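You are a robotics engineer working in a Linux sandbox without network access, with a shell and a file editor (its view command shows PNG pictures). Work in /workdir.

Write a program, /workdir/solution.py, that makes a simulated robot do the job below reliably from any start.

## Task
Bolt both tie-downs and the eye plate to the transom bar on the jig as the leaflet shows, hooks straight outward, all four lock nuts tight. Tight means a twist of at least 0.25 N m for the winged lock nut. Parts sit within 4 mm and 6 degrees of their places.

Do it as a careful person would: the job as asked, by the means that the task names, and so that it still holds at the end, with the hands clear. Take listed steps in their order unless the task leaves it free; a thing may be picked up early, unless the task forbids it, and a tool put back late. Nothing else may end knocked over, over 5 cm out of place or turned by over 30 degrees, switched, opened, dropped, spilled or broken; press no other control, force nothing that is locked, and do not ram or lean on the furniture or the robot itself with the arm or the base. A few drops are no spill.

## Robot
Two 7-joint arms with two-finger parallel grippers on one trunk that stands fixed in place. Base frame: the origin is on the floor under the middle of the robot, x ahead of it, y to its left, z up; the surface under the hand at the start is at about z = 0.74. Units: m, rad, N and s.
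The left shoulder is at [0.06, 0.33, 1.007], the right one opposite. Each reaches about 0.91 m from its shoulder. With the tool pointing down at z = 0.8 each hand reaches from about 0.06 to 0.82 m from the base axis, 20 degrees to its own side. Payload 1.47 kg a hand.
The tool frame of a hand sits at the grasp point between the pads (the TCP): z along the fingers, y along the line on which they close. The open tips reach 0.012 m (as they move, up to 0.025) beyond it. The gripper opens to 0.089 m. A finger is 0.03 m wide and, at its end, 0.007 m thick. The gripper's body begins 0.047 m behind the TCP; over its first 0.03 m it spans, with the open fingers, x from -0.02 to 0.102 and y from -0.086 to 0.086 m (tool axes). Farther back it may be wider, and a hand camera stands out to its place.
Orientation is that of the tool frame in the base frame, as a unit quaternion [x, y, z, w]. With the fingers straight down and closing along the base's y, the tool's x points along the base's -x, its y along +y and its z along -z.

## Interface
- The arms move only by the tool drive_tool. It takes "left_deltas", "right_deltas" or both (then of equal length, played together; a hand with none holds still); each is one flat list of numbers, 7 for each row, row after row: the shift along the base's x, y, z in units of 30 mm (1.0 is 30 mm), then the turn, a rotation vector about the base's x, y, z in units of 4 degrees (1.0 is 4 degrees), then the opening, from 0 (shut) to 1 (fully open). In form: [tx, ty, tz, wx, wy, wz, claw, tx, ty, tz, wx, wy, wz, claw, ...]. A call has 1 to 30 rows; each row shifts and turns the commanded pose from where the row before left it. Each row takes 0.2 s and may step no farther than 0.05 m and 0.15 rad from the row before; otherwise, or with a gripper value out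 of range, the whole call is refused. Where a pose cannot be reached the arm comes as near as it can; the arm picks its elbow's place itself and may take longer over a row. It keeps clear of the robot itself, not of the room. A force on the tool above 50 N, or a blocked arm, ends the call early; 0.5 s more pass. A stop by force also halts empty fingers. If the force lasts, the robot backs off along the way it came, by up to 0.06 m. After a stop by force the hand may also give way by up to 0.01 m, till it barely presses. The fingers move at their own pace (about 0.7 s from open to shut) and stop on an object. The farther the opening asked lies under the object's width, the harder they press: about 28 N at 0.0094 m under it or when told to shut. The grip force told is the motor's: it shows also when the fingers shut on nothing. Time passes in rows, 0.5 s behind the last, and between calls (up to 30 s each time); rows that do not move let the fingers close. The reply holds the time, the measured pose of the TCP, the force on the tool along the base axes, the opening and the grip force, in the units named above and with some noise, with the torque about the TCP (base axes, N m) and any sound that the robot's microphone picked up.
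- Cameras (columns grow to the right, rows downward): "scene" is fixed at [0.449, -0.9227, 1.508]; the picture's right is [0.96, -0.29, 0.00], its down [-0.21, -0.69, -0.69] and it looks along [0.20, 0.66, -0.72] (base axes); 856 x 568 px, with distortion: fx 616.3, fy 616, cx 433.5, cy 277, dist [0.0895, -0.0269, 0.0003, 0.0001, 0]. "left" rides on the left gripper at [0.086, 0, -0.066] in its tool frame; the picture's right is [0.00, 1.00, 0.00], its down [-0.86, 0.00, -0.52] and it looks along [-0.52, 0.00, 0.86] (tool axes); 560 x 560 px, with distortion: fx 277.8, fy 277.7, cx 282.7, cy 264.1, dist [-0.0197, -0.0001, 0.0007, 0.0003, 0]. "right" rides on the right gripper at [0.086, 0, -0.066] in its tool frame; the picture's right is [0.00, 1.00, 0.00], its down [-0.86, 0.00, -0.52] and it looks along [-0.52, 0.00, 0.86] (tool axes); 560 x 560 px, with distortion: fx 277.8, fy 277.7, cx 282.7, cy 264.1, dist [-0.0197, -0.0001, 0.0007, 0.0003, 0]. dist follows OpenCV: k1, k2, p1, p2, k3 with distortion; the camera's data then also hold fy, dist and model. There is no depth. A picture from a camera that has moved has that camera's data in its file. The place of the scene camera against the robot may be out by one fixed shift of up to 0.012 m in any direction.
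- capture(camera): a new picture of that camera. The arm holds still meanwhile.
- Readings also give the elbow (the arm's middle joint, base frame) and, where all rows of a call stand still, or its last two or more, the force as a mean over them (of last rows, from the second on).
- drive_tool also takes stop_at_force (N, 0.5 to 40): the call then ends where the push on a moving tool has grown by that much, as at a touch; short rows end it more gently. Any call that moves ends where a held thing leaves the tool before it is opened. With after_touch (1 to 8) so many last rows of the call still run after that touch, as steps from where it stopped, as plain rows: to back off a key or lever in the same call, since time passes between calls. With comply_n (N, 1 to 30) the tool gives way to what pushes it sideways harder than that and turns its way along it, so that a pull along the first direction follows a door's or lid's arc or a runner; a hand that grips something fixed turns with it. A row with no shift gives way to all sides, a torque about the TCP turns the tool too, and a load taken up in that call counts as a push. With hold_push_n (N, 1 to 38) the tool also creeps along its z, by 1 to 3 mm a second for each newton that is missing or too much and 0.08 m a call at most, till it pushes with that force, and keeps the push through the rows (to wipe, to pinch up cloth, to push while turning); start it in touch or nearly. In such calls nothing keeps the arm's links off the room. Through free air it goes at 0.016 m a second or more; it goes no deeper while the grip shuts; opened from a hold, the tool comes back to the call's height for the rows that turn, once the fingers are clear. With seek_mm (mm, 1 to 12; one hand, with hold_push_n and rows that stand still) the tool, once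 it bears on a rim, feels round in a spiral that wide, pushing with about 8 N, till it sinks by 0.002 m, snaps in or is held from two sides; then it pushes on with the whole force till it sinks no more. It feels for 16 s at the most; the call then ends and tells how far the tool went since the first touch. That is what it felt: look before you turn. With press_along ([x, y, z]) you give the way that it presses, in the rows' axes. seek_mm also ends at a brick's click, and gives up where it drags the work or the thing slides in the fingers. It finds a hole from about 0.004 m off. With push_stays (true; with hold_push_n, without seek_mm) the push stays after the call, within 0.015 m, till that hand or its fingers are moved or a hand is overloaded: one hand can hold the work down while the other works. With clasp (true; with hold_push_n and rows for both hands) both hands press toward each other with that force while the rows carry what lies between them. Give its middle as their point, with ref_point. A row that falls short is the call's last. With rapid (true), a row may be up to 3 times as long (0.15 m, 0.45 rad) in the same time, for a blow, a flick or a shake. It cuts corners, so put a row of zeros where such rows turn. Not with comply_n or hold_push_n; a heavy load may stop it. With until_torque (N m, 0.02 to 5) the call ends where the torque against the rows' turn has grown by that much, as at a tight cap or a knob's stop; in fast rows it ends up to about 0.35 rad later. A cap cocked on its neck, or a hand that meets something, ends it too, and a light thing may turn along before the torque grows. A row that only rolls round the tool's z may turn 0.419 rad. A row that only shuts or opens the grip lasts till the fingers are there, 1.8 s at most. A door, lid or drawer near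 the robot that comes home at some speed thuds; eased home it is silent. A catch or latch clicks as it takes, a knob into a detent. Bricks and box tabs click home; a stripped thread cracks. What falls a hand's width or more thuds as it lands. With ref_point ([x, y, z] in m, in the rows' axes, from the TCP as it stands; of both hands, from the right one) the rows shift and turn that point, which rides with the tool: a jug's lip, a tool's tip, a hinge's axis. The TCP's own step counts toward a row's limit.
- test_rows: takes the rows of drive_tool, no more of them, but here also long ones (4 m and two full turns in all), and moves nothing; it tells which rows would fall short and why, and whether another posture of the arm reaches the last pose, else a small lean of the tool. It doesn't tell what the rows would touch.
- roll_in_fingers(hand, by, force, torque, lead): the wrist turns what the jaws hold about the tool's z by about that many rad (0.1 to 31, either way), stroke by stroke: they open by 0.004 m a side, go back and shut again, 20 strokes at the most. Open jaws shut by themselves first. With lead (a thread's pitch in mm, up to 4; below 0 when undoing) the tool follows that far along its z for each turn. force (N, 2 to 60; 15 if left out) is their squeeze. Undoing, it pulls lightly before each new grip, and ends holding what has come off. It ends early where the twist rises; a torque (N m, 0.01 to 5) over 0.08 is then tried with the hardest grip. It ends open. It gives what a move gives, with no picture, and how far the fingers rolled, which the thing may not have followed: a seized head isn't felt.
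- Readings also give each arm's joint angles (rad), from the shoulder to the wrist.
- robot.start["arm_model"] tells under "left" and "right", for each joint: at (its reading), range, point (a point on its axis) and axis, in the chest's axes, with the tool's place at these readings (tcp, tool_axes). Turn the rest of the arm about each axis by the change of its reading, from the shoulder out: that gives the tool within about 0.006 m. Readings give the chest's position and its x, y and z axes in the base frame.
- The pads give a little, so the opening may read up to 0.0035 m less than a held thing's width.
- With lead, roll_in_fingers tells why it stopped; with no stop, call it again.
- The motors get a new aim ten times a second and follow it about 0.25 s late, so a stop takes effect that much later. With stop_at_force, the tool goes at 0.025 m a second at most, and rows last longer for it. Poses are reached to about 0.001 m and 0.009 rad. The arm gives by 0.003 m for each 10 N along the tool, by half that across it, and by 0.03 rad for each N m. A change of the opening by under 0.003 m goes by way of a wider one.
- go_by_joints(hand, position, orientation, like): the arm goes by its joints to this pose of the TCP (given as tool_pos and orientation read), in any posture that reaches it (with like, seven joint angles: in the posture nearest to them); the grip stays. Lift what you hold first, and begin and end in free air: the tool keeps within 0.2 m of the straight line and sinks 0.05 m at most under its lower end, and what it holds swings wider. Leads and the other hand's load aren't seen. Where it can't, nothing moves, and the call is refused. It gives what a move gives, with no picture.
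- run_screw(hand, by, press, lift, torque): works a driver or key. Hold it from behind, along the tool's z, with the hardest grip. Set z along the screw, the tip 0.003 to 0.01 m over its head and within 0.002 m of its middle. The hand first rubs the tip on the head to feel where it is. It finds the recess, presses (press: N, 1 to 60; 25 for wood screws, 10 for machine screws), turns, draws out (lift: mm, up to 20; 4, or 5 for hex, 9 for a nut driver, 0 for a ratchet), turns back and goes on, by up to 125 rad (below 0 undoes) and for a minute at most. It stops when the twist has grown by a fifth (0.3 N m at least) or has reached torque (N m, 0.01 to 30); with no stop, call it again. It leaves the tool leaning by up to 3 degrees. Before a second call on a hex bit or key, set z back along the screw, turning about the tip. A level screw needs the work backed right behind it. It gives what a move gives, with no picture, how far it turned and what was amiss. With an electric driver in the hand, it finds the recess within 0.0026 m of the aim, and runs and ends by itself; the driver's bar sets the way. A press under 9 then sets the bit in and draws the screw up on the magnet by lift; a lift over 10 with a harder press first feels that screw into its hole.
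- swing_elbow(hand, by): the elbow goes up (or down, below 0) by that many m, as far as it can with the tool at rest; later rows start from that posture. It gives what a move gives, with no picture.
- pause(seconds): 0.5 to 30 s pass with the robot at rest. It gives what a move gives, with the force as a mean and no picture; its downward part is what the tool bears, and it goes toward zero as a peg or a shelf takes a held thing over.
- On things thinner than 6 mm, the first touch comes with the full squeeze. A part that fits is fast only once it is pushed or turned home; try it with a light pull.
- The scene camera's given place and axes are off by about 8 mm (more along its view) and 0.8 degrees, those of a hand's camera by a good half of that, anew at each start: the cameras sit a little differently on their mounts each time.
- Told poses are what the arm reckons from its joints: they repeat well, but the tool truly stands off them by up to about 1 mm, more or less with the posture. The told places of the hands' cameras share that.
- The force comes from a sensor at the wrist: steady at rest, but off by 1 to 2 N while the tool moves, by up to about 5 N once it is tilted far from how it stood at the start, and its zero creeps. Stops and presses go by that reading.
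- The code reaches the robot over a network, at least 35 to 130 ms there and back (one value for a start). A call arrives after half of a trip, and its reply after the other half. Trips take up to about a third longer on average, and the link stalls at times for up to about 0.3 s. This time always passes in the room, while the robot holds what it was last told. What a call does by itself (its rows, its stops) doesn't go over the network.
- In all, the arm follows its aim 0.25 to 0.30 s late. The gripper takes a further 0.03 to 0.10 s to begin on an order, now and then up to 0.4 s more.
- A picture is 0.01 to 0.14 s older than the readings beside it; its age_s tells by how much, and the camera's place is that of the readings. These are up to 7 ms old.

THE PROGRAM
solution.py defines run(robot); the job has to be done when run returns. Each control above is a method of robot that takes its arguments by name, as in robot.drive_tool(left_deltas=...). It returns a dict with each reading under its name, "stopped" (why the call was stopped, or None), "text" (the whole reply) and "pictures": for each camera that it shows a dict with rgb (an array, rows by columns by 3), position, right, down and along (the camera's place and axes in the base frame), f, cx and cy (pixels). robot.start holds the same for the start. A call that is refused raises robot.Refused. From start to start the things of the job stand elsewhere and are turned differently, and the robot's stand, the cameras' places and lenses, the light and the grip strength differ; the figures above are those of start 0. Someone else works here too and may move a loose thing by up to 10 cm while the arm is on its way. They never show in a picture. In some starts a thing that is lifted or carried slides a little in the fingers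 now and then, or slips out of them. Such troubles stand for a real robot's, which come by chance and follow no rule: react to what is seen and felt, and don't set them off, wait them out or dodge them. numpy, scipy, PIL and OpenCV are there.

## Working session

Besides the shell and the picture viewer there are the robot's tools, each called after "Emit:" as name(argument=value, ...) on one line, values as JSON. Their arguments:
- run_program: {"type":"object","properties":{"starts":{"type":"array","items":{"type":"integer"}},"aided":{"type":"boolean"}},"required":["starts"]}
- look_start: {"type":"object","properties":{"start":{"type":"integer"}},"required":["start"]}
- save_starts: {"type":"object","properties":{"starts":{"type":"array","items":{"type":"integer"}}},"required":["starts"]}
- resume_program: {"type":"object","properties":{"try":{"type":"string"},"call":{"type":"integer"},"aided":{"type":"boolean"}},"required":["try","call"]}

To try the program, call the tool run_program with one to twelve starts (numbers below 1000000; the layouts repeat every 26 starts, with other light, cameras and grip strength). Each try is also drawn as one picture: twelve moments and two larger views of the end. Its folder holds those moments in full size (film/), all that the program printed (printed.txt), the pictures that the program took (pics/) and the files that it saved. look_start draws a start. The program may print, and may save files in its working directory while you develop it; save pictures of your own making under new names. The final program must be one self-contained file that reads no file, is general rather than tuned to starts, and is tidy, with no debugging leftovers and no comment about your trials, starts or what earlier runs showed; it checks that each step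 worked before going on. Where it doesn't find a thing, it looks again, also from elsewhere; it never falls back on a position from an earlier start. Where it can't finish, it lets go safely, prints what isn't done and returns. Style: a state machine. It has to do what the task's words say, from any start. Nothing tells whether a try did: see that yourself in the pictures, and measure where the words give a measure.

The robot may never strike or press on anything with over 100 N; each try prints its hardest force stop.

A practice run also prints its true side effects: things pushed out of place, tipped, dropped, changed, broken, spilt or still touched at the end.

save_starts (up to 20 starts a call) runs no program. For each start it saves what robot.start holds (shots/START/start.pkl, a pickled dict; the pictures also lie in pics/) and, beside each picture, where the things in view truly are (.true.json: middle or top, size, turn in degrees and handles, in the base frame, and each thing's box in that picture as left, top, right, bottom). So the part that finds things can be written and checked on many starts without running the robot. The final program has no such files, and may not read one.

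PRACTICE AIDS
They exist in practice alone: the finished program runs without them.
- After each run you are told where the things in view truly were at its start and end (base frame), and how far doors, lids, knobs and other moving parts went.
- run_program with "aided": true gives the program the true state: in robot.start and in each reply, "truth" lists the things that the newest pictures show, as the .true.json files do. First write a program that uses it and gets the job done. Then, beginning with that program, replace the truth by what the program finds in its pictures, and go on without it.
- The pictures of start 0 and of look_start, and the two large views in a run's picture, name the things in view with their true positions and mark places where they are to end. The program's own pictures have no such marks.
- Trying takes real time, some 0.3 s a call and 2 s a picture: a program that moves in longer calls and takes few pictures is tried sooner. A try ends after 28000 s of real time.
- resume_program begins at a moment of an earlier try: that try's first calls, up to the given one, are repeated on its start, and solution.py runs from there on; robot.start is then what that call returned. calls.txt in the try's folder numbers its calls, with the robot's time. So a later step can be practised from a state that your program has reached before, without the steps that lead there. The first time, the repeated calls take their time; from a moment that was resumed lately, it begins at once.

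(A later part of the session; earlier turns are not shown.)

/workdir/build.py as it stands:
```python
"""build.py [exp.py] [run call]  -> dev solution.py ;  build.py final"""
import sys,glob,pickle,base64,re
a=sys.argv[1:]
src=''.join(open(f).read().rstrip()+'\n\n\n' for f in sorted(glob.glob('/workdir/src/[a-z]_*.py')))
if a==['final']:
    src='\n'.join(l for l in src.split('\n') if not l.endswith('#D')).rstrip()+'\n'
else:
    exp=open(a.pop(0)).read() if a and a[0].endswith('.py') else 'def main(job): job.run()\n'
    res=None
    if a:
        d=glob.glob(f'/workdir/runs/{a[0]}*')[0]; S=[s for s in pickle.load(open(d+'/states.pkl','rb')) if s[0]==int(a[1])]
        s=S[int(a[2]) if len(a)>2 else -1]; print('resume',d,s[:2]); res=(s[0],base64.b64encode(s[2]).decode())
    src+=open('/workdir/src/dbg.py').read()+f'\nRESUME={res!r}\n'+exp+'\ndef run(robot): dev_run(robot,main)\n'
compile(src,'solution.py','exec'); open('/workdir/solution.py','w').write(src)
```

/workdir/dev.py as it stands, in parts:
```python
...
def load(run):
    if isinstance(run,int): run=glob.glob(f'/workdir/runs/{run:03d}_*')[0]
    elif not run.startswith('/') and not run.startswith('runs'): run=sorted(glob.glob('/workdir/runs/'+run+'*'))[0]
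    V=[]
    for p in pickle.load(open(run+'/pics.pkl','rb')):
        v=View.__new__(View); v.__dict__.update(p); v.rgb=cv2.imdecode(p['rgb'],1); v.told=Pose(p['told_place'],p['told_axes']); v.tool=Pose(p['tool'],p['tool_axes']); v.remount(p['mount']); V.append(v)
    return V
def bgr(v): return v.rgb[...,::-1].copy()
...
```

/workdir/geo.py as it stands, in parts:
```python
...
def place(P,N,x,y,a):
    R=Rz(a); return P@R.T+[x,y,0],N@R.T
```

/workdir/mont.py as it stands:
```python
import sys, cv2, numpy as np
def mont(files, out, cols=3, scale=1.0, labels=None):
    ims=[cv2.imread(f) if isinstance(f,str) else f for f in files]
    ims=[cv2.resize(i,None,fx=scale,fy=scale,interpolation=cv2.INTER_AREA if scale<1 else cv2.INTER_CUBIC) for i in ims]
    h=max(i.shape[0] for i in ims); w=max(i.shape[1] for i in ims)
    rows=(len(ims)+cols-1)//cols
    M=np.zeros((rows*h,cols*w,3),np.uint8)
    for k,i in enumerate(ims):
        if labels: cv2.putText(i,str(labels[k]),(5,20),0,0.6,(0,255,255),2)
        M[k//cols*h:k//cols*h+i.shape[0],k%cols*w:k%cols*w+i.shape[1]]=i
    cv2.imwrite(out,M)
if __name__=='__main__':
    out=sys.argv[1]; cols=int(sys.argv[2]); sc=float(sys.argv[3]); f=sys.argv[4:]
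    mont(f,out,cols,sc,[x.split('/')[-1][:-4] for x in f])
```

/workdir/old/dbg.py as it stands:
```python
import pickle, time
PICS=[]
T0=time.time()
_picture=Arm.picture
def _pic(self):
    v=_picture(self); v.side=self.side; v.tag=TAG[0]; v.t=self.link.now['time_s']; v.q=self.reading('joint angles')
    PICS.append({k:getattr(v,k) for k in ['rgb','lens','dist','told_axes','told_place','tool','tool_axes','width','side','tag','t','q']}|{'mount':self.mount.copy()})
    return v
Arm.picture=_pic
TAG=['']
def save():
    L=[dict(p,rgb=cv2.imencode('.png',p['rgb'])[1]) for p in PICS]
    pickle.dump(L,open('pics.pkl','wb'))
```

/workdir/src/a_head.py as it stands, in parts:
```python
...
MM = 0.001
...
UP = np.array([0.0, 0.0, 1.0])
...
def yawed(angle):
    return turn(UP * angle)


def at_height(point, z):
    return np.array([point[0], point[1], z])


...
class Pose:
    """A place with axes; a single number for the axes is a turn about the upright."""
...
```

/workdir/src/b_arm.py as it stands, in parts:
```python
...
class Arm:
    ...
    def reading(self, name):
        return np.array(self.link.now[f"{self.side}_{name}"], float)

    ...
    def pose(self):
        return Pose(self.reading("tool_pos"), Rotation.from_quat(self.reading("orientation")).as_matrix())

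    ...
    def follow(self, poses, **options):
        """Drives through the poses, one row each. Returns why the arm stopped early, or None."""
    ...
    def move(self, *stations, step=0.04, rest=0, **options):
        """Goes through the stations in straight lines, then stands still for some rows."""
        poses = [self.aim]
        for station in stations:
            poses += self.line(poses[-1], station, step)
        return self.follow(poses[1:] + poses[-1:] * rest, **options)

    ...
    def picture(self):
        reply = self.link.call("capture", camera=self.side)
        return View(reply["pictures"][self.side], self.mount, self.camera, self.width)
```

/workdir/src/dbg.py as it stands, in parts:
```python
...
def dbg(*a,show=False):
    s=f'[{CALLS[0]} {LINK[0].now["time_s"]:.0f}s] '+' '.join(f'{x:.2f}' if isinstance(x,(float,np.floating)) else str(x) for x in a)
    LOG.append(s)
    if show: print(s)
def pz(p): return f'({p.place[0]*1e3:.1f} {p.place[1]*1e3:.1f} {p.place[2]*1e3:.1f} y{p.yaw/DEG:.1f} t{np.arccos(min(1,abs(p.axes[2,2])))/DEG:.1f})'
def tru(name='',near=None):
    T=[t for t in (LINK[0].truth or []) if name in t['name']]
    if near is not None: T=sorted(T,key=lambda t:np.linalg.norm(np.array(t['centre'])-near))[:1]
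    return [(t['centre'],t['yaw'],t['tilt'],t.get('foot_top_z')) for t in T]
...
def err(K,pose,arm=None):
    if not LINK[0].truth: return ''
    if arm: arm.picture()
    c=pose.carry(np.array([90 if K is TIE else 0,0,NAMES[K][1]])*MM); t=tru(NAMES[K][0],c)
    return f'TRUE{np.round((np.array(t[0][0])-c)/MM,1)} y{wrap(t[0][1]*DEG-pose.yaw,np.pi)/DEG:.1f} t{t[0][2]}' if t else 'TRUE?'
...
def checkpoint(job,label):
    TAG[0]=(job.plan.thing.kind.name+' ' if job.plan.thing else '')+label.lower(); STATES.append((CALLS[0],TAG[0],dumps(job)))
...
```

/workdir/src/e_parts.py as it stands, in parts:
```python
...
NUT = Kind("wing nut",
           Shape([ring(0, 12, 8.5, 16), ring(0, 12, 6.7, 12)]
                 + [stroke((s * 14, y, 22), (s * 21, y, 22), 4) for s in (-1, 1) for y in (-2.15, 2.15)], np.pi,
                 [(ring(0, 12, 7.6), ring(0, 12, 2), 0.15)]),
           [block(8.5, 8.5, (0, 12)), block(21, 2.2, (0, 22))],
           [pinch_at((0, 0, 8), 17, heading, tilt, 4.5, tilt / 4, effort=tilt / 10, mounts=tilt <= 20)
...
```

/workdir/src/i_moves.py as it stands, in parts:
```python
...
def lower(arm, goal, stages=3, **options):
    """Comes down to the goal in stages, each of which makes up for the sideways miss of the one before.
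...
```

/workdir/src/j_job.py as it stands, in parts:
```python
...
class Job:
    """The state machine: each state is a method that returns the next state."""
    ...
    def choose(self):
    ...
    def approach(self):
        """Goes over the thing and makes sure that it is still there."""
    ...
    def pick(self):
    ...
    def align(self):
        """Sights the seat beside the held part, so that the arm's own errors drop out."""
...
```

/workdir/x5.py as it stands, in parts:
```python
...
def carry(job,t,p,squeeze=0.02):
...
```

Emit:
run_program(starts=[36,39,46,52], aided=true)

```text
start 36: the program ran to its end; ended at 642 s after 418 calls; force stops 0; side effects: none; picture: runs/017_start36/film.png
truly, at the start (base frame, m): short hex bolt middle [0.586, 0.042, 0.777], turned -86.0 degrees; wide backing washer middle [0.59, 0.278, 0.76], turned -82.0 degrees; small gold washer middle [0.572, -0.198, 0.76], turned -100.0 degrees; short hex bolt middle [0.588, 0.0, 0.777], turned -86.0 degrees; wide backing washer middle [0.597, 0.228, 0.76], turned -82.0 degrees; small gold washer middle [0.565, -0.24, 0.76], turned -100.0 degrees; short hex bolt middle [0.591, -0.042, 0.777], turned -86.0 degrees; wide backing washer middle [0.603, 0.179, 0.76], turned -82.0 degrees; small gold washer middle [0.557, -0.283, 0.76], turned -100.0 degrees; short hex bolt middle [0.594, -0.084, 0.777], turned -86.0 degrees; wide backing washer middle [0.61, 0.129, 0.76], turned -82.0 degrees; small gold washer middle [0.549, -0.325, 0.76], turned -100.0 degrees; transom bar middle [0.786, -0.192, 0.759], turned -92.0 degrees; gold eye plate middle [0.865, -0.191, 0.761], turned -86.0 degrees; retractable tie-down middle [0.827, 0.227, 0.771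], turned -11.0 degrees; retractable tie-down middle [0.712, -0.566, 0.771], turned -135.0 degrees
truly, at the end (base frame, m): short hex bolt middle [0.685, 0.005, 0.785], turned -90.0 degrees; small gold washer middle [0.685, 0.005, 0.804], turned -86.0 degrees; short hex bolt middle [0.685, -0.068, 0.785], turned -90.0 degrees; small gold washer middle [0.685, -0.067, 0.804], turned -45.0 degrees; short hex bolt middle [0.685, -0.164, 0.785], turned -90.0 degrees; small gold washer middle [0.685, -0.163, 0.804], turned -86.0 degrees; short hex bolt middle [0.685, -0.236, 0.785], turned -90.0 degrees; small gold washer middle [0.685, -0.236, 0.804], turned -80.0 degrees; transom bar middle [0.684, -0.116, 0.781], turned -90.0 degrees; gold eye plate middle [0.685, -0.117, 0.821], turned -90.0 degrees; retractable tie-down middle [0.685, 0.094, 0.831], turned 90.0 degrees; retractable tie-down middle [0.685, -0.326, 0.831], turned -90.0 degrees; winged lock nut middle [0.514, -0.384, 0.751], turned -154.0 degrees; winged lock nut middle [0.554, -0.535, 0.751], turned 60.0 degrees; winged lock nut middle [0.566, -0.46, 0.751], turned -151.0 degrees; winged lock nut middle [0.602, -0.406, 0.751], turned -145.0 degrees
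[382 599s] MISS gold washer 12.39
real 1379 sim 641.9 calls 418 pics 132

start 39: the program ran to its end; ended at 681 s after 432 calls; force stops 0; side effects: tie down0 is still touched; picture: runs/017_start39/film.png
truly, at the start (base frame, m): short hex bolt middle [0.621, 0.122, 0.777], turned -72.0 degrees; wide backing washer middle [0.683, 0.348, 0.76], turned -102.0 degrees; small gold washer middle [0.648, -0.136, 0.76], turned -96.0 degrees; short hex bolt middle [0.634, 0.082, 0.777], turned -72.0 degrees; wide backing washer middle [0.673, 0.299, 0.76], turned -102.0 degrees; small gold washer middle [0.643, -0.178, 0.76], turned -96.0 degrees; short hex bolt middle [0.646, 0.042, 0.777], turned -72.0 degrees; wide backing washer middle [0.663, 0.25, 0.76], turned -102.0 degrees; small gold washer middle [0.639, -0.221, 0.76], turned -96.0 degrees; short hex bolt middle [0.659, 0.002, 0.777], turned -72.0 degrees; wide backing washer middle [0.652, 0.201, 0.76], turned -102.0 degrees; small gold washer middle [0.634, -0.264, 0.76], turned -96.0 degrees; transom bar middle [0.839, -0.036, 0.759], turned -77.0 degrees; gold eye plate middle [0.586, -0.464, 0.761], turned 64.0 degrees; retractable tie-down middle [0.774, 0.39, 0.771], turned -96.0 degrees; retractable tie-down middle [0.812, -0.456, 0.771], turned -34.0 degrees
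truly, at the end (base frame, m): short hex bolt middle [0.704, 0.063, 0.756], turned -76.0 degrees; small gold washer middle [0.648, -0.136, 0.76], turned -96.0 degrees; short hex bolt middle [0.735, -0.017, 0.786], turned -90.0 degrees; small gold washer middle [0.643, -0.178, 0.76], turned -96.0 degrees; short hex bolt middle [0.735, -0.113, 0.786], turned -90.0 degrees; small gold washer middle [0.639, -0.221, 0.76], turned -96.0 degrees; short hex bolt middle [0.735, -0.186, 0.785], turned -90.0 degrees; small gold washer middle [0.634, -0.264, 0.76], turned -96.0 degrees; transom bar middle [0.735, -0.065, 0.787], turned -90.0 degrees; gold eye plate middle [0.735, -0.065, 0.827], turned 90.0 degrees; retractable tie-down middle [0.735, 0.147, 0.865], turned 90.0 degrees; retractable tie-down middle [0.737, -0.277, 0.827], turned -89.0 degrees; winged lock nut middle [0.574, -0.258, 0.751], turned -92.0 degrees; winged lock nut middle [0.571, -0.329, 0.751], turned 100.0 degrees; winged lock nut middle [0.651, -0.348, 0.751], turned 102.0 degrees; winged lock nut middle [0.636, -0.596, 0.751], turned -34.0 degrees
[112 175s] MISS bolt 8.25
[122 186s] MISS bolt 8.05
[244 391s] locate (830.1 -75.7 740.0 y95.4 t0.0) 0.85 0.94 TRUE[-0.1 -0.3  0. ] y-0.4 t0
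[361 601s] MISS tie-down 18.14
[371 612s] MISS tie-down 18.28
[381 623s] MISS tie-down 18.69
[391 634s] MISS tie-down 18.43
[401 646s] MISS tie-down 19.06
[411 657s] MISS tie-down 18.86
[421 668s] MISS tie-down 18.93
[431 679s] MISS tie-down 19.76
insert: the tie-down does not go on
real 1158 sim 680.5 calls 432 pics 131

start 46: the program ran to its end; ended at 296 s after 216 calls; force stops 0; side effects: tie back3 is still touched; picture: runs/017_start46/film.png
truly, at the start (base frame, m): short hex bolt middle [0.576, 0.219, 0.777], turned -95.0 degrees; wide backing washer middle [0.63, 0.441, 0.76], turned -110.0 degrees; small gold washer middle [0.584, 0.001, 0.76], turned -101.0 degrees; short hex bolt middle [0.573, 0.177, 0.777], turned -95.0 degrees; wide backing washer middle [0.612, 0.394, 0.76], turned -110.0 degrees; small gold washer middle [0.576, -0.041, 0.76], turned -101.0 degrees; short hex bolt middle [0.569, 0.136, 0.777], turned -95.0 degrees; wide backing washer middle [0.595, 0.347, 0.76], turned -110.0 degrees; small gold washer middle [0.568, -0.083, 0.76], turned -101.0 degrees; short hex bolt middle [0.565, 0.094, 0.777], turned -95.0 degrees; wide backing washer middle [0.578, 0.3, 0.76], turned -110.0 degrees; small gold washer middle [0.56, -0.125, 0.76], turned -101.0 degrees; transom bar middle [0.802, 0.108, 0.759], turned -70.0 degrees; gold eye plate middle [0.557, -0.267, 0.761], turned 63.0 degrees; retractable tie-down middle [0.823, 0.506, 0.771], turned 158.0 degrees; retractable tie-down middle [0.839, -0.339, 0.771], turned 128.0 degrees
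truly, at the end (base frame, m): short hex bolt middle [0.685, 0.155, 0.785], turned -88.0 degrees; wide backing washer middle [0.63, 0.441, 0.76], turned -110.0 degrees; small gold washer middle [0.584, 0.001, 0.76], turned -101.0 degrees; short hex bolt middle [0.685, 0.083, 0.785], turned -90.0 degrees; wide backing washer middle [0.613, 0.394, 0.76], turned -110.0 degrees; small gold washer middle [0.576, -0.041, 0.76], turned -101.0 degrees; short hex bolt middle [0.685, -0.013, 0.785], turned -90.0 degrees; wide backing washer middle [0.595, 0.347, 0.76], turned -110.0 degrees; small gold washer middle [0.568, -0.083, 0.76], turned -101.0 degrees; short hex bolt middle [0.685, -0.085, 0.785], turned -91.0 degrees; wide backing washer middle [0.682, -0.081, 0.83], turned -126.0 degrees; small gold washer middle [0.56, -0.125, 0.76], turned -101.0 degrees; transom bar middle [0.802, 0.108, 0.759], turned -70.0 degrees; gold eye plate middle [0.557, -0.267, 0.761], turned 63.0 degrees; retractable tie-down middle [0.823, 0.506, 0.771], turned 158.0 degrees; retractable tie-down middle [0.839, -0.339, 0.771], turned 128.0 degrees
[142 213s] MISS wide washer 54.31
[152 224s] MISS wide washer 55.91
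[162 235s] MISS wide washer 56.21
[172 246s] MISS wide washer 56.11
[182 257s] MISS wide washer 56.31
[192 268s] MISS wide washer 56.11
[205 283s] MISS wide washer 54.31
[215 294s] MISS wide washer 56.71
insert: the wide washer does not go on
real 547 sim 295.7 calls 216 pics 68

start 52: the program ran to its end; ended at 489 s after 301 calls; force stops 0; side effects: none; picture: runs/017_start52/film.png
truly, at the start (base frame, m): short hex bolt middle [0.574, 0.068, 0.777], turned -88.0 degrees; wide backing washer middle [0.567, 0.323, 0.76], turned -96.0 degrees; small gold washer middle [0.56, -0.134, 0.76], turned -86.0 degrees; short hex bolt middle [0.575, 0.026, 0.777], turned -88.0 degrees; wide backing washer middle [0.562, 0.273, 0.76], turned -96.0 degrees; small gold washer middle [0.563, -0.177, 0.76], turned -86.0 degrees; short hex bolt middle [0.576, -0.016, 0.777], turned -88.0 degrees; wide backing washer middle [0.557, 0.224, 0.76], turned -96.0 degrees; small gold washer middle [0.567, -0.22, 0.76], turned -86.0 degrees; short hex bolt middle [0.577, -0.058, 0.777], turned -88.0 degrees; wide backing washer middle [0.552, 0.174, 0.76], turned -96.0 degrees; small gold washer middle [0.57, -0.263, 0.76], turned -86.0 degrees; transom bar middle [0.806, -0.095, 0.759], turned -90.0 degrees; gold eye plate middle [0.831, -0.463, 0.761], turned 62.0 degrees; retractable tie-down middle [0.701, 0.31, 0.771], turned 71.0 degrees; retractable tie-down middle [0.81, -0.614, 0.771], turned -18.0 degrees
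truly, at the end (base frame, m): short hex bolt middle [0.685, 0.005, 0.785], turned -90.0 degrees; wide backing washer middle [0.685, 0.005, 0.761], turned -119.0 degrees; small gold washer middle [0.56, -0.134, 0.76], turned -86.0 degrees; short hex bolt middle [0.685, -0.067, 0.785], turned -90.0 degrees; wide backing washer middle [0.685, -0.067, 0.761], turned -159.0 degrees; small gold washer middle [0.563, -0.177, 0.76], turned -86.0 degrees; short hex bolt middle [0.685, -0.163, 0.785], turned -90.0 degrees; wide backing washer middle [0.685, -0.163, 0.761], turned -163.0 degrees; small gold washer middle [0.567, -0.22, 0.76], turned -86.0 degrees; short hex bolt middle [0.685, -0.235, 0.785], turned -91.0 degrees; wide backing washer middle [0.685, -0.234, 0.761], turned -163.0 degrees; small gold washer middle [0.57, -0.263, 0.76], turned -86.0 degrees; transom bar middle [0.686, -0.115, 0.781], turned -90.0 degrees; gold eye plate middle [0.686, -0.114, 0.821], turned 90.0 degrees; retractable tie-down middle [0.701, 0.31, 0.771], turned 71.0 degrees; retractable tie-down middle [0.647, -0.538, 0.77], turned 59.0 degrees
align: the right arm was stopped on its way: stopped in row 8 (right hand): the held thing left the tool; the commanded pose is now the measured one
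real 843 sim 489.4 calls 301 pics 95
```

```bash
cd /workdir && f(){ cut -c1-190 | sed 's/  */ /g; s/\[ /[/g'; }; echo 46; sed -n '/----- wide/,$p' runs/017_start46/log.txt | head -26 | f; echo 39; awk '/----- bolt 3/,/----- wide washer 0/' runs/017_start39/log.txt | f; echo 52;  sed -n '/----- tie/,$p' runs/017_start52/log.txt | f
```

```text
46
[121 186s] ----- wide washer 0 left (-0.6 3.2 21.7 y-80.0 t20.0) 0.85 (683.5 -84.8 758.8 y40.0 t0.0)
[123 190s] hover (577.0 300.2 759.0 y70.0 t0.0) (576.6 300.5 759.0 y70.0 t0.0) 0.90 TRUE[1.4 -0.5 0. ] y0.0 t0
[126 194s] down [0.94 0.19 0.12]
[127 195s] grip 31.50 32.00 [0.2 -0.1 -0.1] 13.1
[128 195s] gripped (576.5 301.6 759.0 y70.0 t0.0) 0.73 TRUE[1.5 0.4 0. ] y1.0 t0
[130 197s] hold [1.32 -1. -1.59] [-0. -0.51 -0. ] 0.58 31.50 TRUE[2.2 0.4 2.2] y1.0 t0
[132 202s] hold [0.92 0.57 2.25] [0. -1.7 0. ] 0.79 31.50 TRUE[1.3 -0.7 -0.7] y0.8 t1
[132 202s] seat [0.17 -0.14 0. ] 1.00
[134 203s] hold [1.09 -0.13 2.05] [-0. -2.59 -0. ] 0.81 31.50 TRUE[0.3 0.7 -2.2] y0.9 t2
[138 207s] above [0.03 -0.41 61.31] None TRUE[-0.8 1.5 -3.1] y0.9 t3
[139 209s] touch [0.63 -0.51 54.01] 10.14 [0.2 -0.2 1.2]
[140 210s] touch [1.03 -1.11 54.21] 10.14 [0.2 0. 0.9]
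[141 212s] touch [0.93 -0.71 54.31] 10.14 [0. 0.1 0.5]
[142 213s] touch [0.73 -1.01 54.31] 10.14 [0.2 0. 1.1]
[142 213s] MISS wide washer 54.31
[145 217s] hold [-3.78 -0.93 -1.42] [0. -3.24 0. ] 0.40 30.40 TRUE[4.8 -1. 0.9] y13.9 t34
[145 217s] seat [-0.13 -0.32 0. ] 1.00
[147 218s] hold [-6.83 -0.29 -6.75] [0. 20.4 -0. ] 0.29 30.40 TRUE[6.6 -4. 5.8] y13.3 t34
[151 222s] above [-0.27 0.67 60.51] None TRUE[-0.2 1.5 -1.3] y14.0 t34
[152 224s] touch [0.53 -0.43 55.91] 10.26 [0.4 -0.1 -0.1]
[152 224s] MISS wide washer 55.91
[155 228s] hold [0.12 -0.71 3.99] [0. -14.03 0. ] 0.34 30.40 TRUE[1.9 0.6 -4.3] y13.7 t35
[155 228s] seat [0.08 -0.03 0. ] 1.00
[157 229s] hold [0.75 -1.87 8.34] [0. -11.31 0. ] 0.20 30.40 TRUE[1.6 1.7 -9.1] y13.8 t35
[161 233s] above [-0.69 -0.48 58.91] None TRUE[-0.7 1.1 -0.7] y14.0 t35
[162 235s] touch [-0.29 -0.08 56.21] 10.26 [0.3 0.2 0.2]
39
[93 148s] ----- bolt 3 left (2.2 3.8 60.1 y-120.0 t20.0) 0.01 (735.2 54.6 753.6 y90.0 t0.0)
[96 156s] hover (621.3 121.6 746.0 y107.8 t0.0) (621.1 122.5 746.0 y107.8 t0.0) 0.70 TRUE[-0.1 -0.5 -0.5] y0.2 t0
[99 161s] down [-0.15 0.35 0.14]
[100 162s] grip 9.20 9.50 [0.6 -0.3 0.3] 27.5
[101 162s] gripped (618.4 123.6 746.0 y107.8 t0.0) 0.50 TRUE[2.6 -0.6 0.5] y-0.8 t0
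[103 164s] hold [0. -0.65 2.05] [0. 0. -0.] 0.48 9.20 TRUE[1.6 -0.5 -2.6] y-0.9 t0
[105 168s] hold [-0. -1.12 -17.03] [0. -0. -0.] 0.36 9.20 TRUE[2.2 -0.2 14.4] y-0.1 t0
[105 168s] seat [0.41 0.71 0. ] 1.00
[107 170s] hold [-0. -1.2 -17.39] [-0. -0. 0.] 0.38 9.20 TRUE[2. -0.1 14.4] y-0.1 t0
[111 174s] above [0.45 0.46 8.25] None TRUE[2.8 -0.7 -2.4] y-0.0 t0
[112 175s] touch [0.25 0.26 8.25] 0.00 [0.9 -0.4 0.8]
[112 175s] MISS bolt 8.25
[115 179s] hold [0. -1.15 -16.87] [-0. -0. -0.] 0.30 9.20 TRUE[1.7 0.1 14.7] y-0.0 t0
[115 179s] seat [0.56 0.8 0. ] 1.00
[117 180s] hold [0. -1.16 -17.02] [0. -0. -0.] 0.36 9.20 TRUE[2.4 -0. 14.5] y-0.1 t0
[121 184s] above [-0.3 -0.22 8.05] None TRUE[2.4 -1.1 -2.2] y-1.0 t0
[122 186s] touch [-0.5 -0.22 8.05] 0.00 [1.3 -0.3 1.2]
[122 186s] MISS bolt 8.05
[125 189s] hold [-0. 0.26 -0.64] [0. 0. -0.] 0.45 9.20 TRUE[1.2 -1.4 -2.4] y-1.1 t0
[125 189s] seat [0.49 0.83 0. ] 1.00
[127 191s] hold [0. 0. -5.86] [0. -0. -0.] 0.59 9.20 TRUE[0.8 -2. 3.3] y-1.1 t0
[131 194s] above [0.68 -0.1 6.56] None TRUE[2.8 -1.6 4.3] y-1.0 t0
[132 197s] touch [0.68 -0.1 1.66] 0.00 [1. -0.3 0.7]
[133 198s] touch [0.68 -0.2 1.66] 0.00 [1. -0.3 0.6]
[134 199s] touch [0.68 -0.2 1.66] 0.00 [1.2 -0.3 0.6]
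[135 201s] touch [0.78 -0.3 1.66] 0.00 [1.2 -0.2 0.7]
[138 204s] check bolt [-2.72 3.7 0. ] 0.00 0.35 TRUE[-30.7 6.6 -29.1] y17.0 t113
[138 204s] ----- wide washer 0 right (-3.9 3.3 21.8 y-40.0 t30.0) 0.77 (735.1 -185.4 758.8 y40.0 t0.0)
52
[274 439s] ----- tie-down None right (88.0 0.0 36.2 y0.0 t30.0) 4.34 (652.5 -650.3 740.0 y60.0 t0.0)
[276 444s] hover (724.3 -584.3 740.0 y-18.2 t0.0) (724.4 -583.8 740.0 y-18.1 t0.0) 0.96 TRUE[0.1 -2.3 0. ] y0.1 t0
[280 453s] down [-0.28 0.01 -0.42]
[281 454s] grip 56.10 56.00 [-1.3 0.4 2.3] 27.6
[282 454s] gripped (724.4 -583.8 740.0 y-18.1 t0.0) 0.00 TRUE[1.1 -1.3 0. ] y0.1 t0
[284 456s] hold [0. 0. -8.] [0. 0. 0.] 0.00 56.10 TRUE[0.7 -2.2 7.7] y0.0 t0
[286 462s] hold [0. 0. -8.] [0. 0. 0.] 0.00 56.10 TRUE[1.8 -0.4 8.3] y0.3 t0
[288 467s] set down (651.5 -650.3 740.3 y59.7 t0.0) [-0.5 0. -1.6]
[290 470s] ----- tie-down 0 right (93.0 0.0 31.6 y180.0 t0.0) 1.80 (684.5 -234.9 799.8 y-90.0 t0.0)
[293 478s] hover (651.5 -650.3 740.0 y59.7 t0.0) (652.0 -649.4 740.0 y59.8 t0.0) 0.92 TRUE[0.8 -0.4 0. ] y0.2 t0
[296 484s] down [-0.39 -0.1 -0.31]
[297 485s] grip 56.10 56.00 [0.8 0.2 0.4] 28.0
[298 485s] gripped (652.2 -649.5 740.0 y60.5 t0.0) 0.57 TRUE[0.4 -0.9 0. ] y-0.5 t0
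[300 487s] hold [0.27 -0.19 1.07] [0. 1.13 -0. ] 0.90 56.10 TRUE[1.3 -0.6 -3.1] y-0.5 t0
[301 489s] stopped: stopped in row 8 (right hand): the held thing left the tool; the commanded pose is now the measured one
[301 489s] TROUBLE the right arm was stopped on its way: stopped in row 8 (right hand): the held thing left the tool; the commanded pose is now the measured one
```

```bash
cd /workdir
cat > x7.py <<'E'
def rd(a,l=''): dbg(l,pz(a.pose),a.force,a.reading('wrist_torque'),a.width/MM,a.reading('grip_force'),show=True)
def main(job):
    Job.check_hold=lambda s,v:None
    B=job.bench; job.choose(); job.approach(); a=job.arm; t=job.thing; p=job.plan
    job.pick(); job.held=p.grasp.tool.inverse; job.align(); checkpoint(job,'aligned')
    S=p.goal@job.held.inverse; dbg('seated',pz(S),pz(p.goal),show=True)
    lower(a,S+(NUT.entry+0.002)*UP); rd(a,'above'); dbg(err(NUT,a.pose@job.held,a),show=True); checkpoint(job,'above')
    a.move(a.aim-0.012*UP,step=0.001,stop_at_force=3); rd(a,'touch'); a.picture(); dbg(tru('nut',p.goal.place),show=True); checkpoint(job,'touch')
    for k in range(6):
        a.follow([Pose(a.aim.place,yawed(-0.1*j)@a.aim.axes) for j in range(1,6)],hold_push_n=4); rd(a,'turn'); print(job.link.last['text'][-300:] if k==0 else ''); a.picture(); dbg(tru('nut',p.goal.place),show=True)
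        a.aim=Pose(at_height(a.aim.place,a.pose.place[2]),a.aim.axes)
    checkpoint(job,'turned')
E
python3 - <<'E'
import pickle
print([s[:2] for s in pickle.load(open('/workdir/runs/017_start36/states.pkl','rb'))][-4:])
E
python3 build.py x7.py 017_start36 418
```

```text
[(410, 'gold washer insert'), (417, 'gold washer check'), (418, 'gold washer choose'), (418, 'gold washer finish')]
resume /workdir/runs/017_start36 (418, 'gold washer finish')
```

Emit:
resume_program(try="017_start36", call=418, aided=true)

```text
start 36: the program ran to its end; ended at 684 s after 33 calls; force stops 0; side effects: tie nut1 is still touched; picture: runs/018_start36/film.png
truly, at the start (base frame, m): short hex bolt middle [0.586, 0.042, 0.777], turned -86.0 degrees; wide backing washer middle [0.59, 0.278, 0.76], turned -82.0 degrees; small gold washer middle [0.572, -0.198, 0.76], turned -100.0 degrees; short hex bolt middle [0.588, 0.0, 0.777], turned -86.0 degrees; wide backing washer middle [0.597, 0.228, 0.76], turned -82.0 degrees; small gold washer middle [0.565, -0.24, 0.76], turned -100.0 degrees; short hex bolt middle [0.591, -0.042, 0.777], turned -86.0 degrees; wide backing washer middle [0.603, 0.179, 0.76], turned -82.0 degrees; small gold washer middle [0.557, -0.283, 0.76], turned -100.0 degrees; short hex bolt middle [0.594, -0.084, 0.777], turned -86.0 degrees; wide backing washer middle [0.61, 0.129, 0.76], turned -82.0 degrees; small gold washer middle [0.549, -0.325, 0.76], turned -100.0 degrees; transom bar middle [0.786, -0.192, 0.759], turned -92.0 degrees; gold eye plate middle [0.865, -0.191, 0.761], turned -86.0 degrees; retractable tie-down middle [0.827, 0.227, 0.771], turned -11.0 degrees; retractable tie-down middle [0.712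, -0.566, 0.771], turned -135.0 degrees
truly, at the end (base frame, m): short hex bolt middle [0.685, 0.005, 0.785], turned -90.0 degrees; small gold washer middle [0.685, 0.005, 0.804], turned -86.0 degrees; short hex bolt middle [0.685, -0.068, 0.785], turned -90.0 degrees; small gold washer middle [0.685, -0.067, 0.804], turned -45.0 degrees; short hex bolt middle [0.685, -0.164, 0.785], turned -90.0 degrees; small gold washer middle [0.685, -0.163, 0.804], turned -86.0 degrees; short hex bolt middle [0.685, -0.235, 0.785], turned -92.0 degrees; small gold washer middle [0.685, -0.235, 0.804], turned -80.0 degrees; transom bar middle [0.684, -0.116, 0.781], turned -90.0 degrees; gold eye plate middle [0.685, -0.116, 0.821], turned -90.0 degrees; retractable tie-down middle [0.685, 0.094, 0.831], turned 90.0 degrees; retractable tie-down middle [0.684, -0.326, 0.831], turned -90.0 degrees; winged lock nut middle [0.514, -0.384, 0.751], turned -154.0 degrees; winged lock nut middle [0.691, -0.234, 0.828], turned -162.0 degrees; winged lock nut middle [0.566, -0.46, 0.751], turned -151.0 degrees; winged lock nut middle [0.602, -0.406, 0.751], turned -145.0 degrees
[433 667s] seated (691.0 -233.7 833.3 y10.0 t0.0) (691.0 -233.7 804.8 y10.0 t0.0)
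[436 671s] above (690.0 -233.3 847.4 y10.1 t0.3) [-0.4 -0.5  0.2] [ 0.09 -0.03  0.  ] 17.60 27.8
[437 671s] TRUE?
[438 673s] touch (691.0 -233.0 845.1 y10.1 t0.3) [-0.7 -0.7  0.7] [ 0.11 -0.03 -0.01] 17.60 27.5
[439 673s] []
[440 675s] turn (691.5 -234.0 845.2 y-18.8 t0.5) [ 0.1 -1.3  3.6] [ 0.06 -0.05 -0.01] 17.60 27.5
_grip_force: 27.5
right_joint angles: [0.201, 0.695, -0.07, 1.408, 0.059, 1.038, 0.445]
right_elbow: [0.284, -0.2881, 1.1988]
right joints allow a turn about the tool's z of: [2.967, -3.84]
chest position: [-0.0002, -0.0, 1.0071]
chest axes: [[1.0, 0.0, 0.0001], [0.0, 1.0, 0.0], [-0.0001, 0.0, 1.0]]
[441 675s] []
[442 677s] turn (691.5 -233.9 845.2 y-47.4 t0.5) [-0.3 -1.4  4.8] [ 0.07 -0.01  0.01] 17.60 28.2

[443 677s] []
[444 679s] turn (691.1 -233.8 845.3 y-76.2 t0.5) [ 0.4 -0.9  3.1] [ 0.04 -0.04 -0.01] 17.60 27.6

[445 679s] []
[446 680s] turn (691.3 -233.7 845.2 y-104.5 t0.6) [-0.2 -0.5  4.4] [ 0.08  0.02 -0.01] 17.60 28.0

[447 680s] []
[448 682s] turn (691.5 -234.0 845.3 y-133.5 t0.6) [-0.6 -1.   3.5] [0.04 0.02 0.01] 17.60 28.0

[449 682s] []
[450 684s] turn (691.1 -233.8 845.3 y-162.1 t0.6) [-0.2 -1.3  4.3] [ 0.03 -0.04  0.01] 17.60 27.7

[451 684s] []
real 1072 sim 683.9 calls 451 pics 13
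```

```bash
cd /workdir && head -12 runs/018*/log.txt | cut -c1-170; cat > t.py <<'E'
from dev import *
V=load('018')
mont([bgr(v)[120:400,140:420] for v in V[:6]],'view/a.png',3,1.9)
E
python3 t.py
```

```text
[418 642s] ----- wing nut 0 right (0.0 0.0 28.5 y0.0 t0.0) 1.92 (685.1 -235.0 804.8 y10.0 t0.0)
[421 651s] hover (553.9 -535.7 740.0 y60.2 t0.0) (554.4 -534.8 740.0 y60.1 t0.0) 0.98 TRUE?
[424 656s] down [0.13 0.52 0.  ]
[425 657s] grip 17.60 17.00 [-0.4 -0.6  0.3] 27.9
[426 657s] gripped (554.6 -535.0 740.0 y60.2 t0.0) 0.64 TRUE?
[429 664s] resync [ 0.58  2.06 -2.  ] [-0.24  0.09 -0.12]
[431 666s] seat [5.82 1.29 0.  ] 0.62
[433 667s] seated (691.0 -233.7 833.3 y10.0 t0.0) (691.0 -233.7 804.8 y10.0 t0.0)
[436 671s] above (690.0 -233.3 847.4 y10.1 t0.3) [-0.4 -0.5  0.2] [ 0.09 -0.03  0.  ] 17.60 27.8
[437 671s] TRUE?
[438 673s] touch (691.0 -233.0 845.1 y10.1 t0.3) [-0.7 -0.7  0.7] [ 0.11 -0.03 -0.01] 17.60 27.5
[439 673s] []
```

View /workdir/view/a.png

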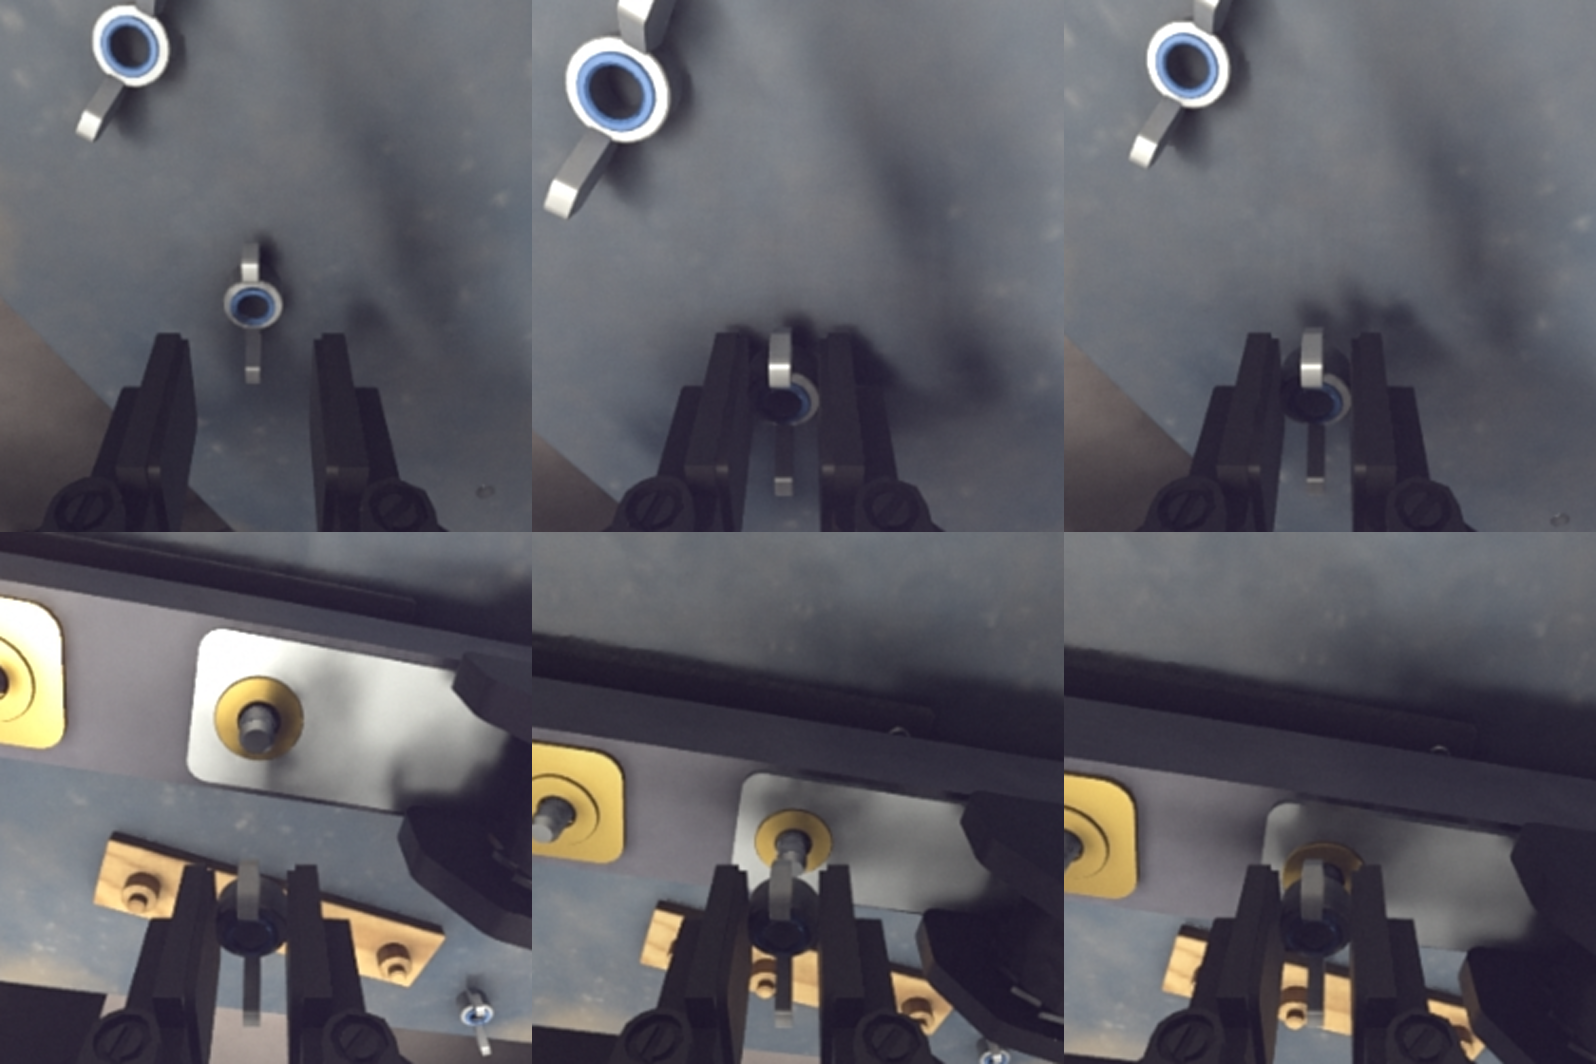

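```bash
cd /workdir && ls && wc -l src/*.py && cat build.py
```

```text
benches.pkl
build.py
cal0.pkl
cands.pkl
dev.py
geo.py
kin0.py
lib0.py
mont.py
mounts.pkl
old
p.out
pics
runs
shots
solution.py
src
start0
t.py
t2.py
view
x1.py
x2.py
x3.py
x4.py
x5.py
x6.py
x7.py
   83 src/a_head.py
  142 src/b_arm.py
  158 src/c_view.py
  164 src/d_find.py
   65 src/dbg.py
  153 src/e_parts.py
   86 src/f_room.py
   77 src/g_bench.py
  128 src/h_plan.py
   56 src/i_moves.py
  278 src/j_job.py
 1390 total
"""build.py [exp.py] [run call]  -> dev solution.py ;  build.py final"""
import sys,glob,pickle,base64,re
a=sys.argv[1:]
src=''.join(open(f).read().rstrip()+'\n\n\n' for f in sorted(glob.glob('/workdir/src/[a-z]_*.py')))
if a==['final']:
    src='\n'.join(l for l in src.split('\n') if not l.endswith('#D')).rstrip()+'\n'
else:
    exp=open(a.pop(0)).read() if a and a[0].endswith('.py') else 'def main(job): job.run()\n'
    res=None
    if a:
        d=glob.glob(f'/workdir/runs/{a[0]}*')[0]; S=[s for s in pickle.load(open(d+'/states.pkl','rb')) if s[0]==int(a[1])]
        s=S[int(a[2]) if len(a)>2 else -1]; print('resume',d,s[:2]); res=(s[0],base64.b64encode(s[2]).decode())
    src+=open('/workdir/src/dbg.py').read()+f'\nRESUME={res!r}\n'+exp+'\ndef run(robot): dev_run(robot,main)\n'
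compile(src,'solution.py','exec'); open('/workdir/solution.py','w').write(src)
```

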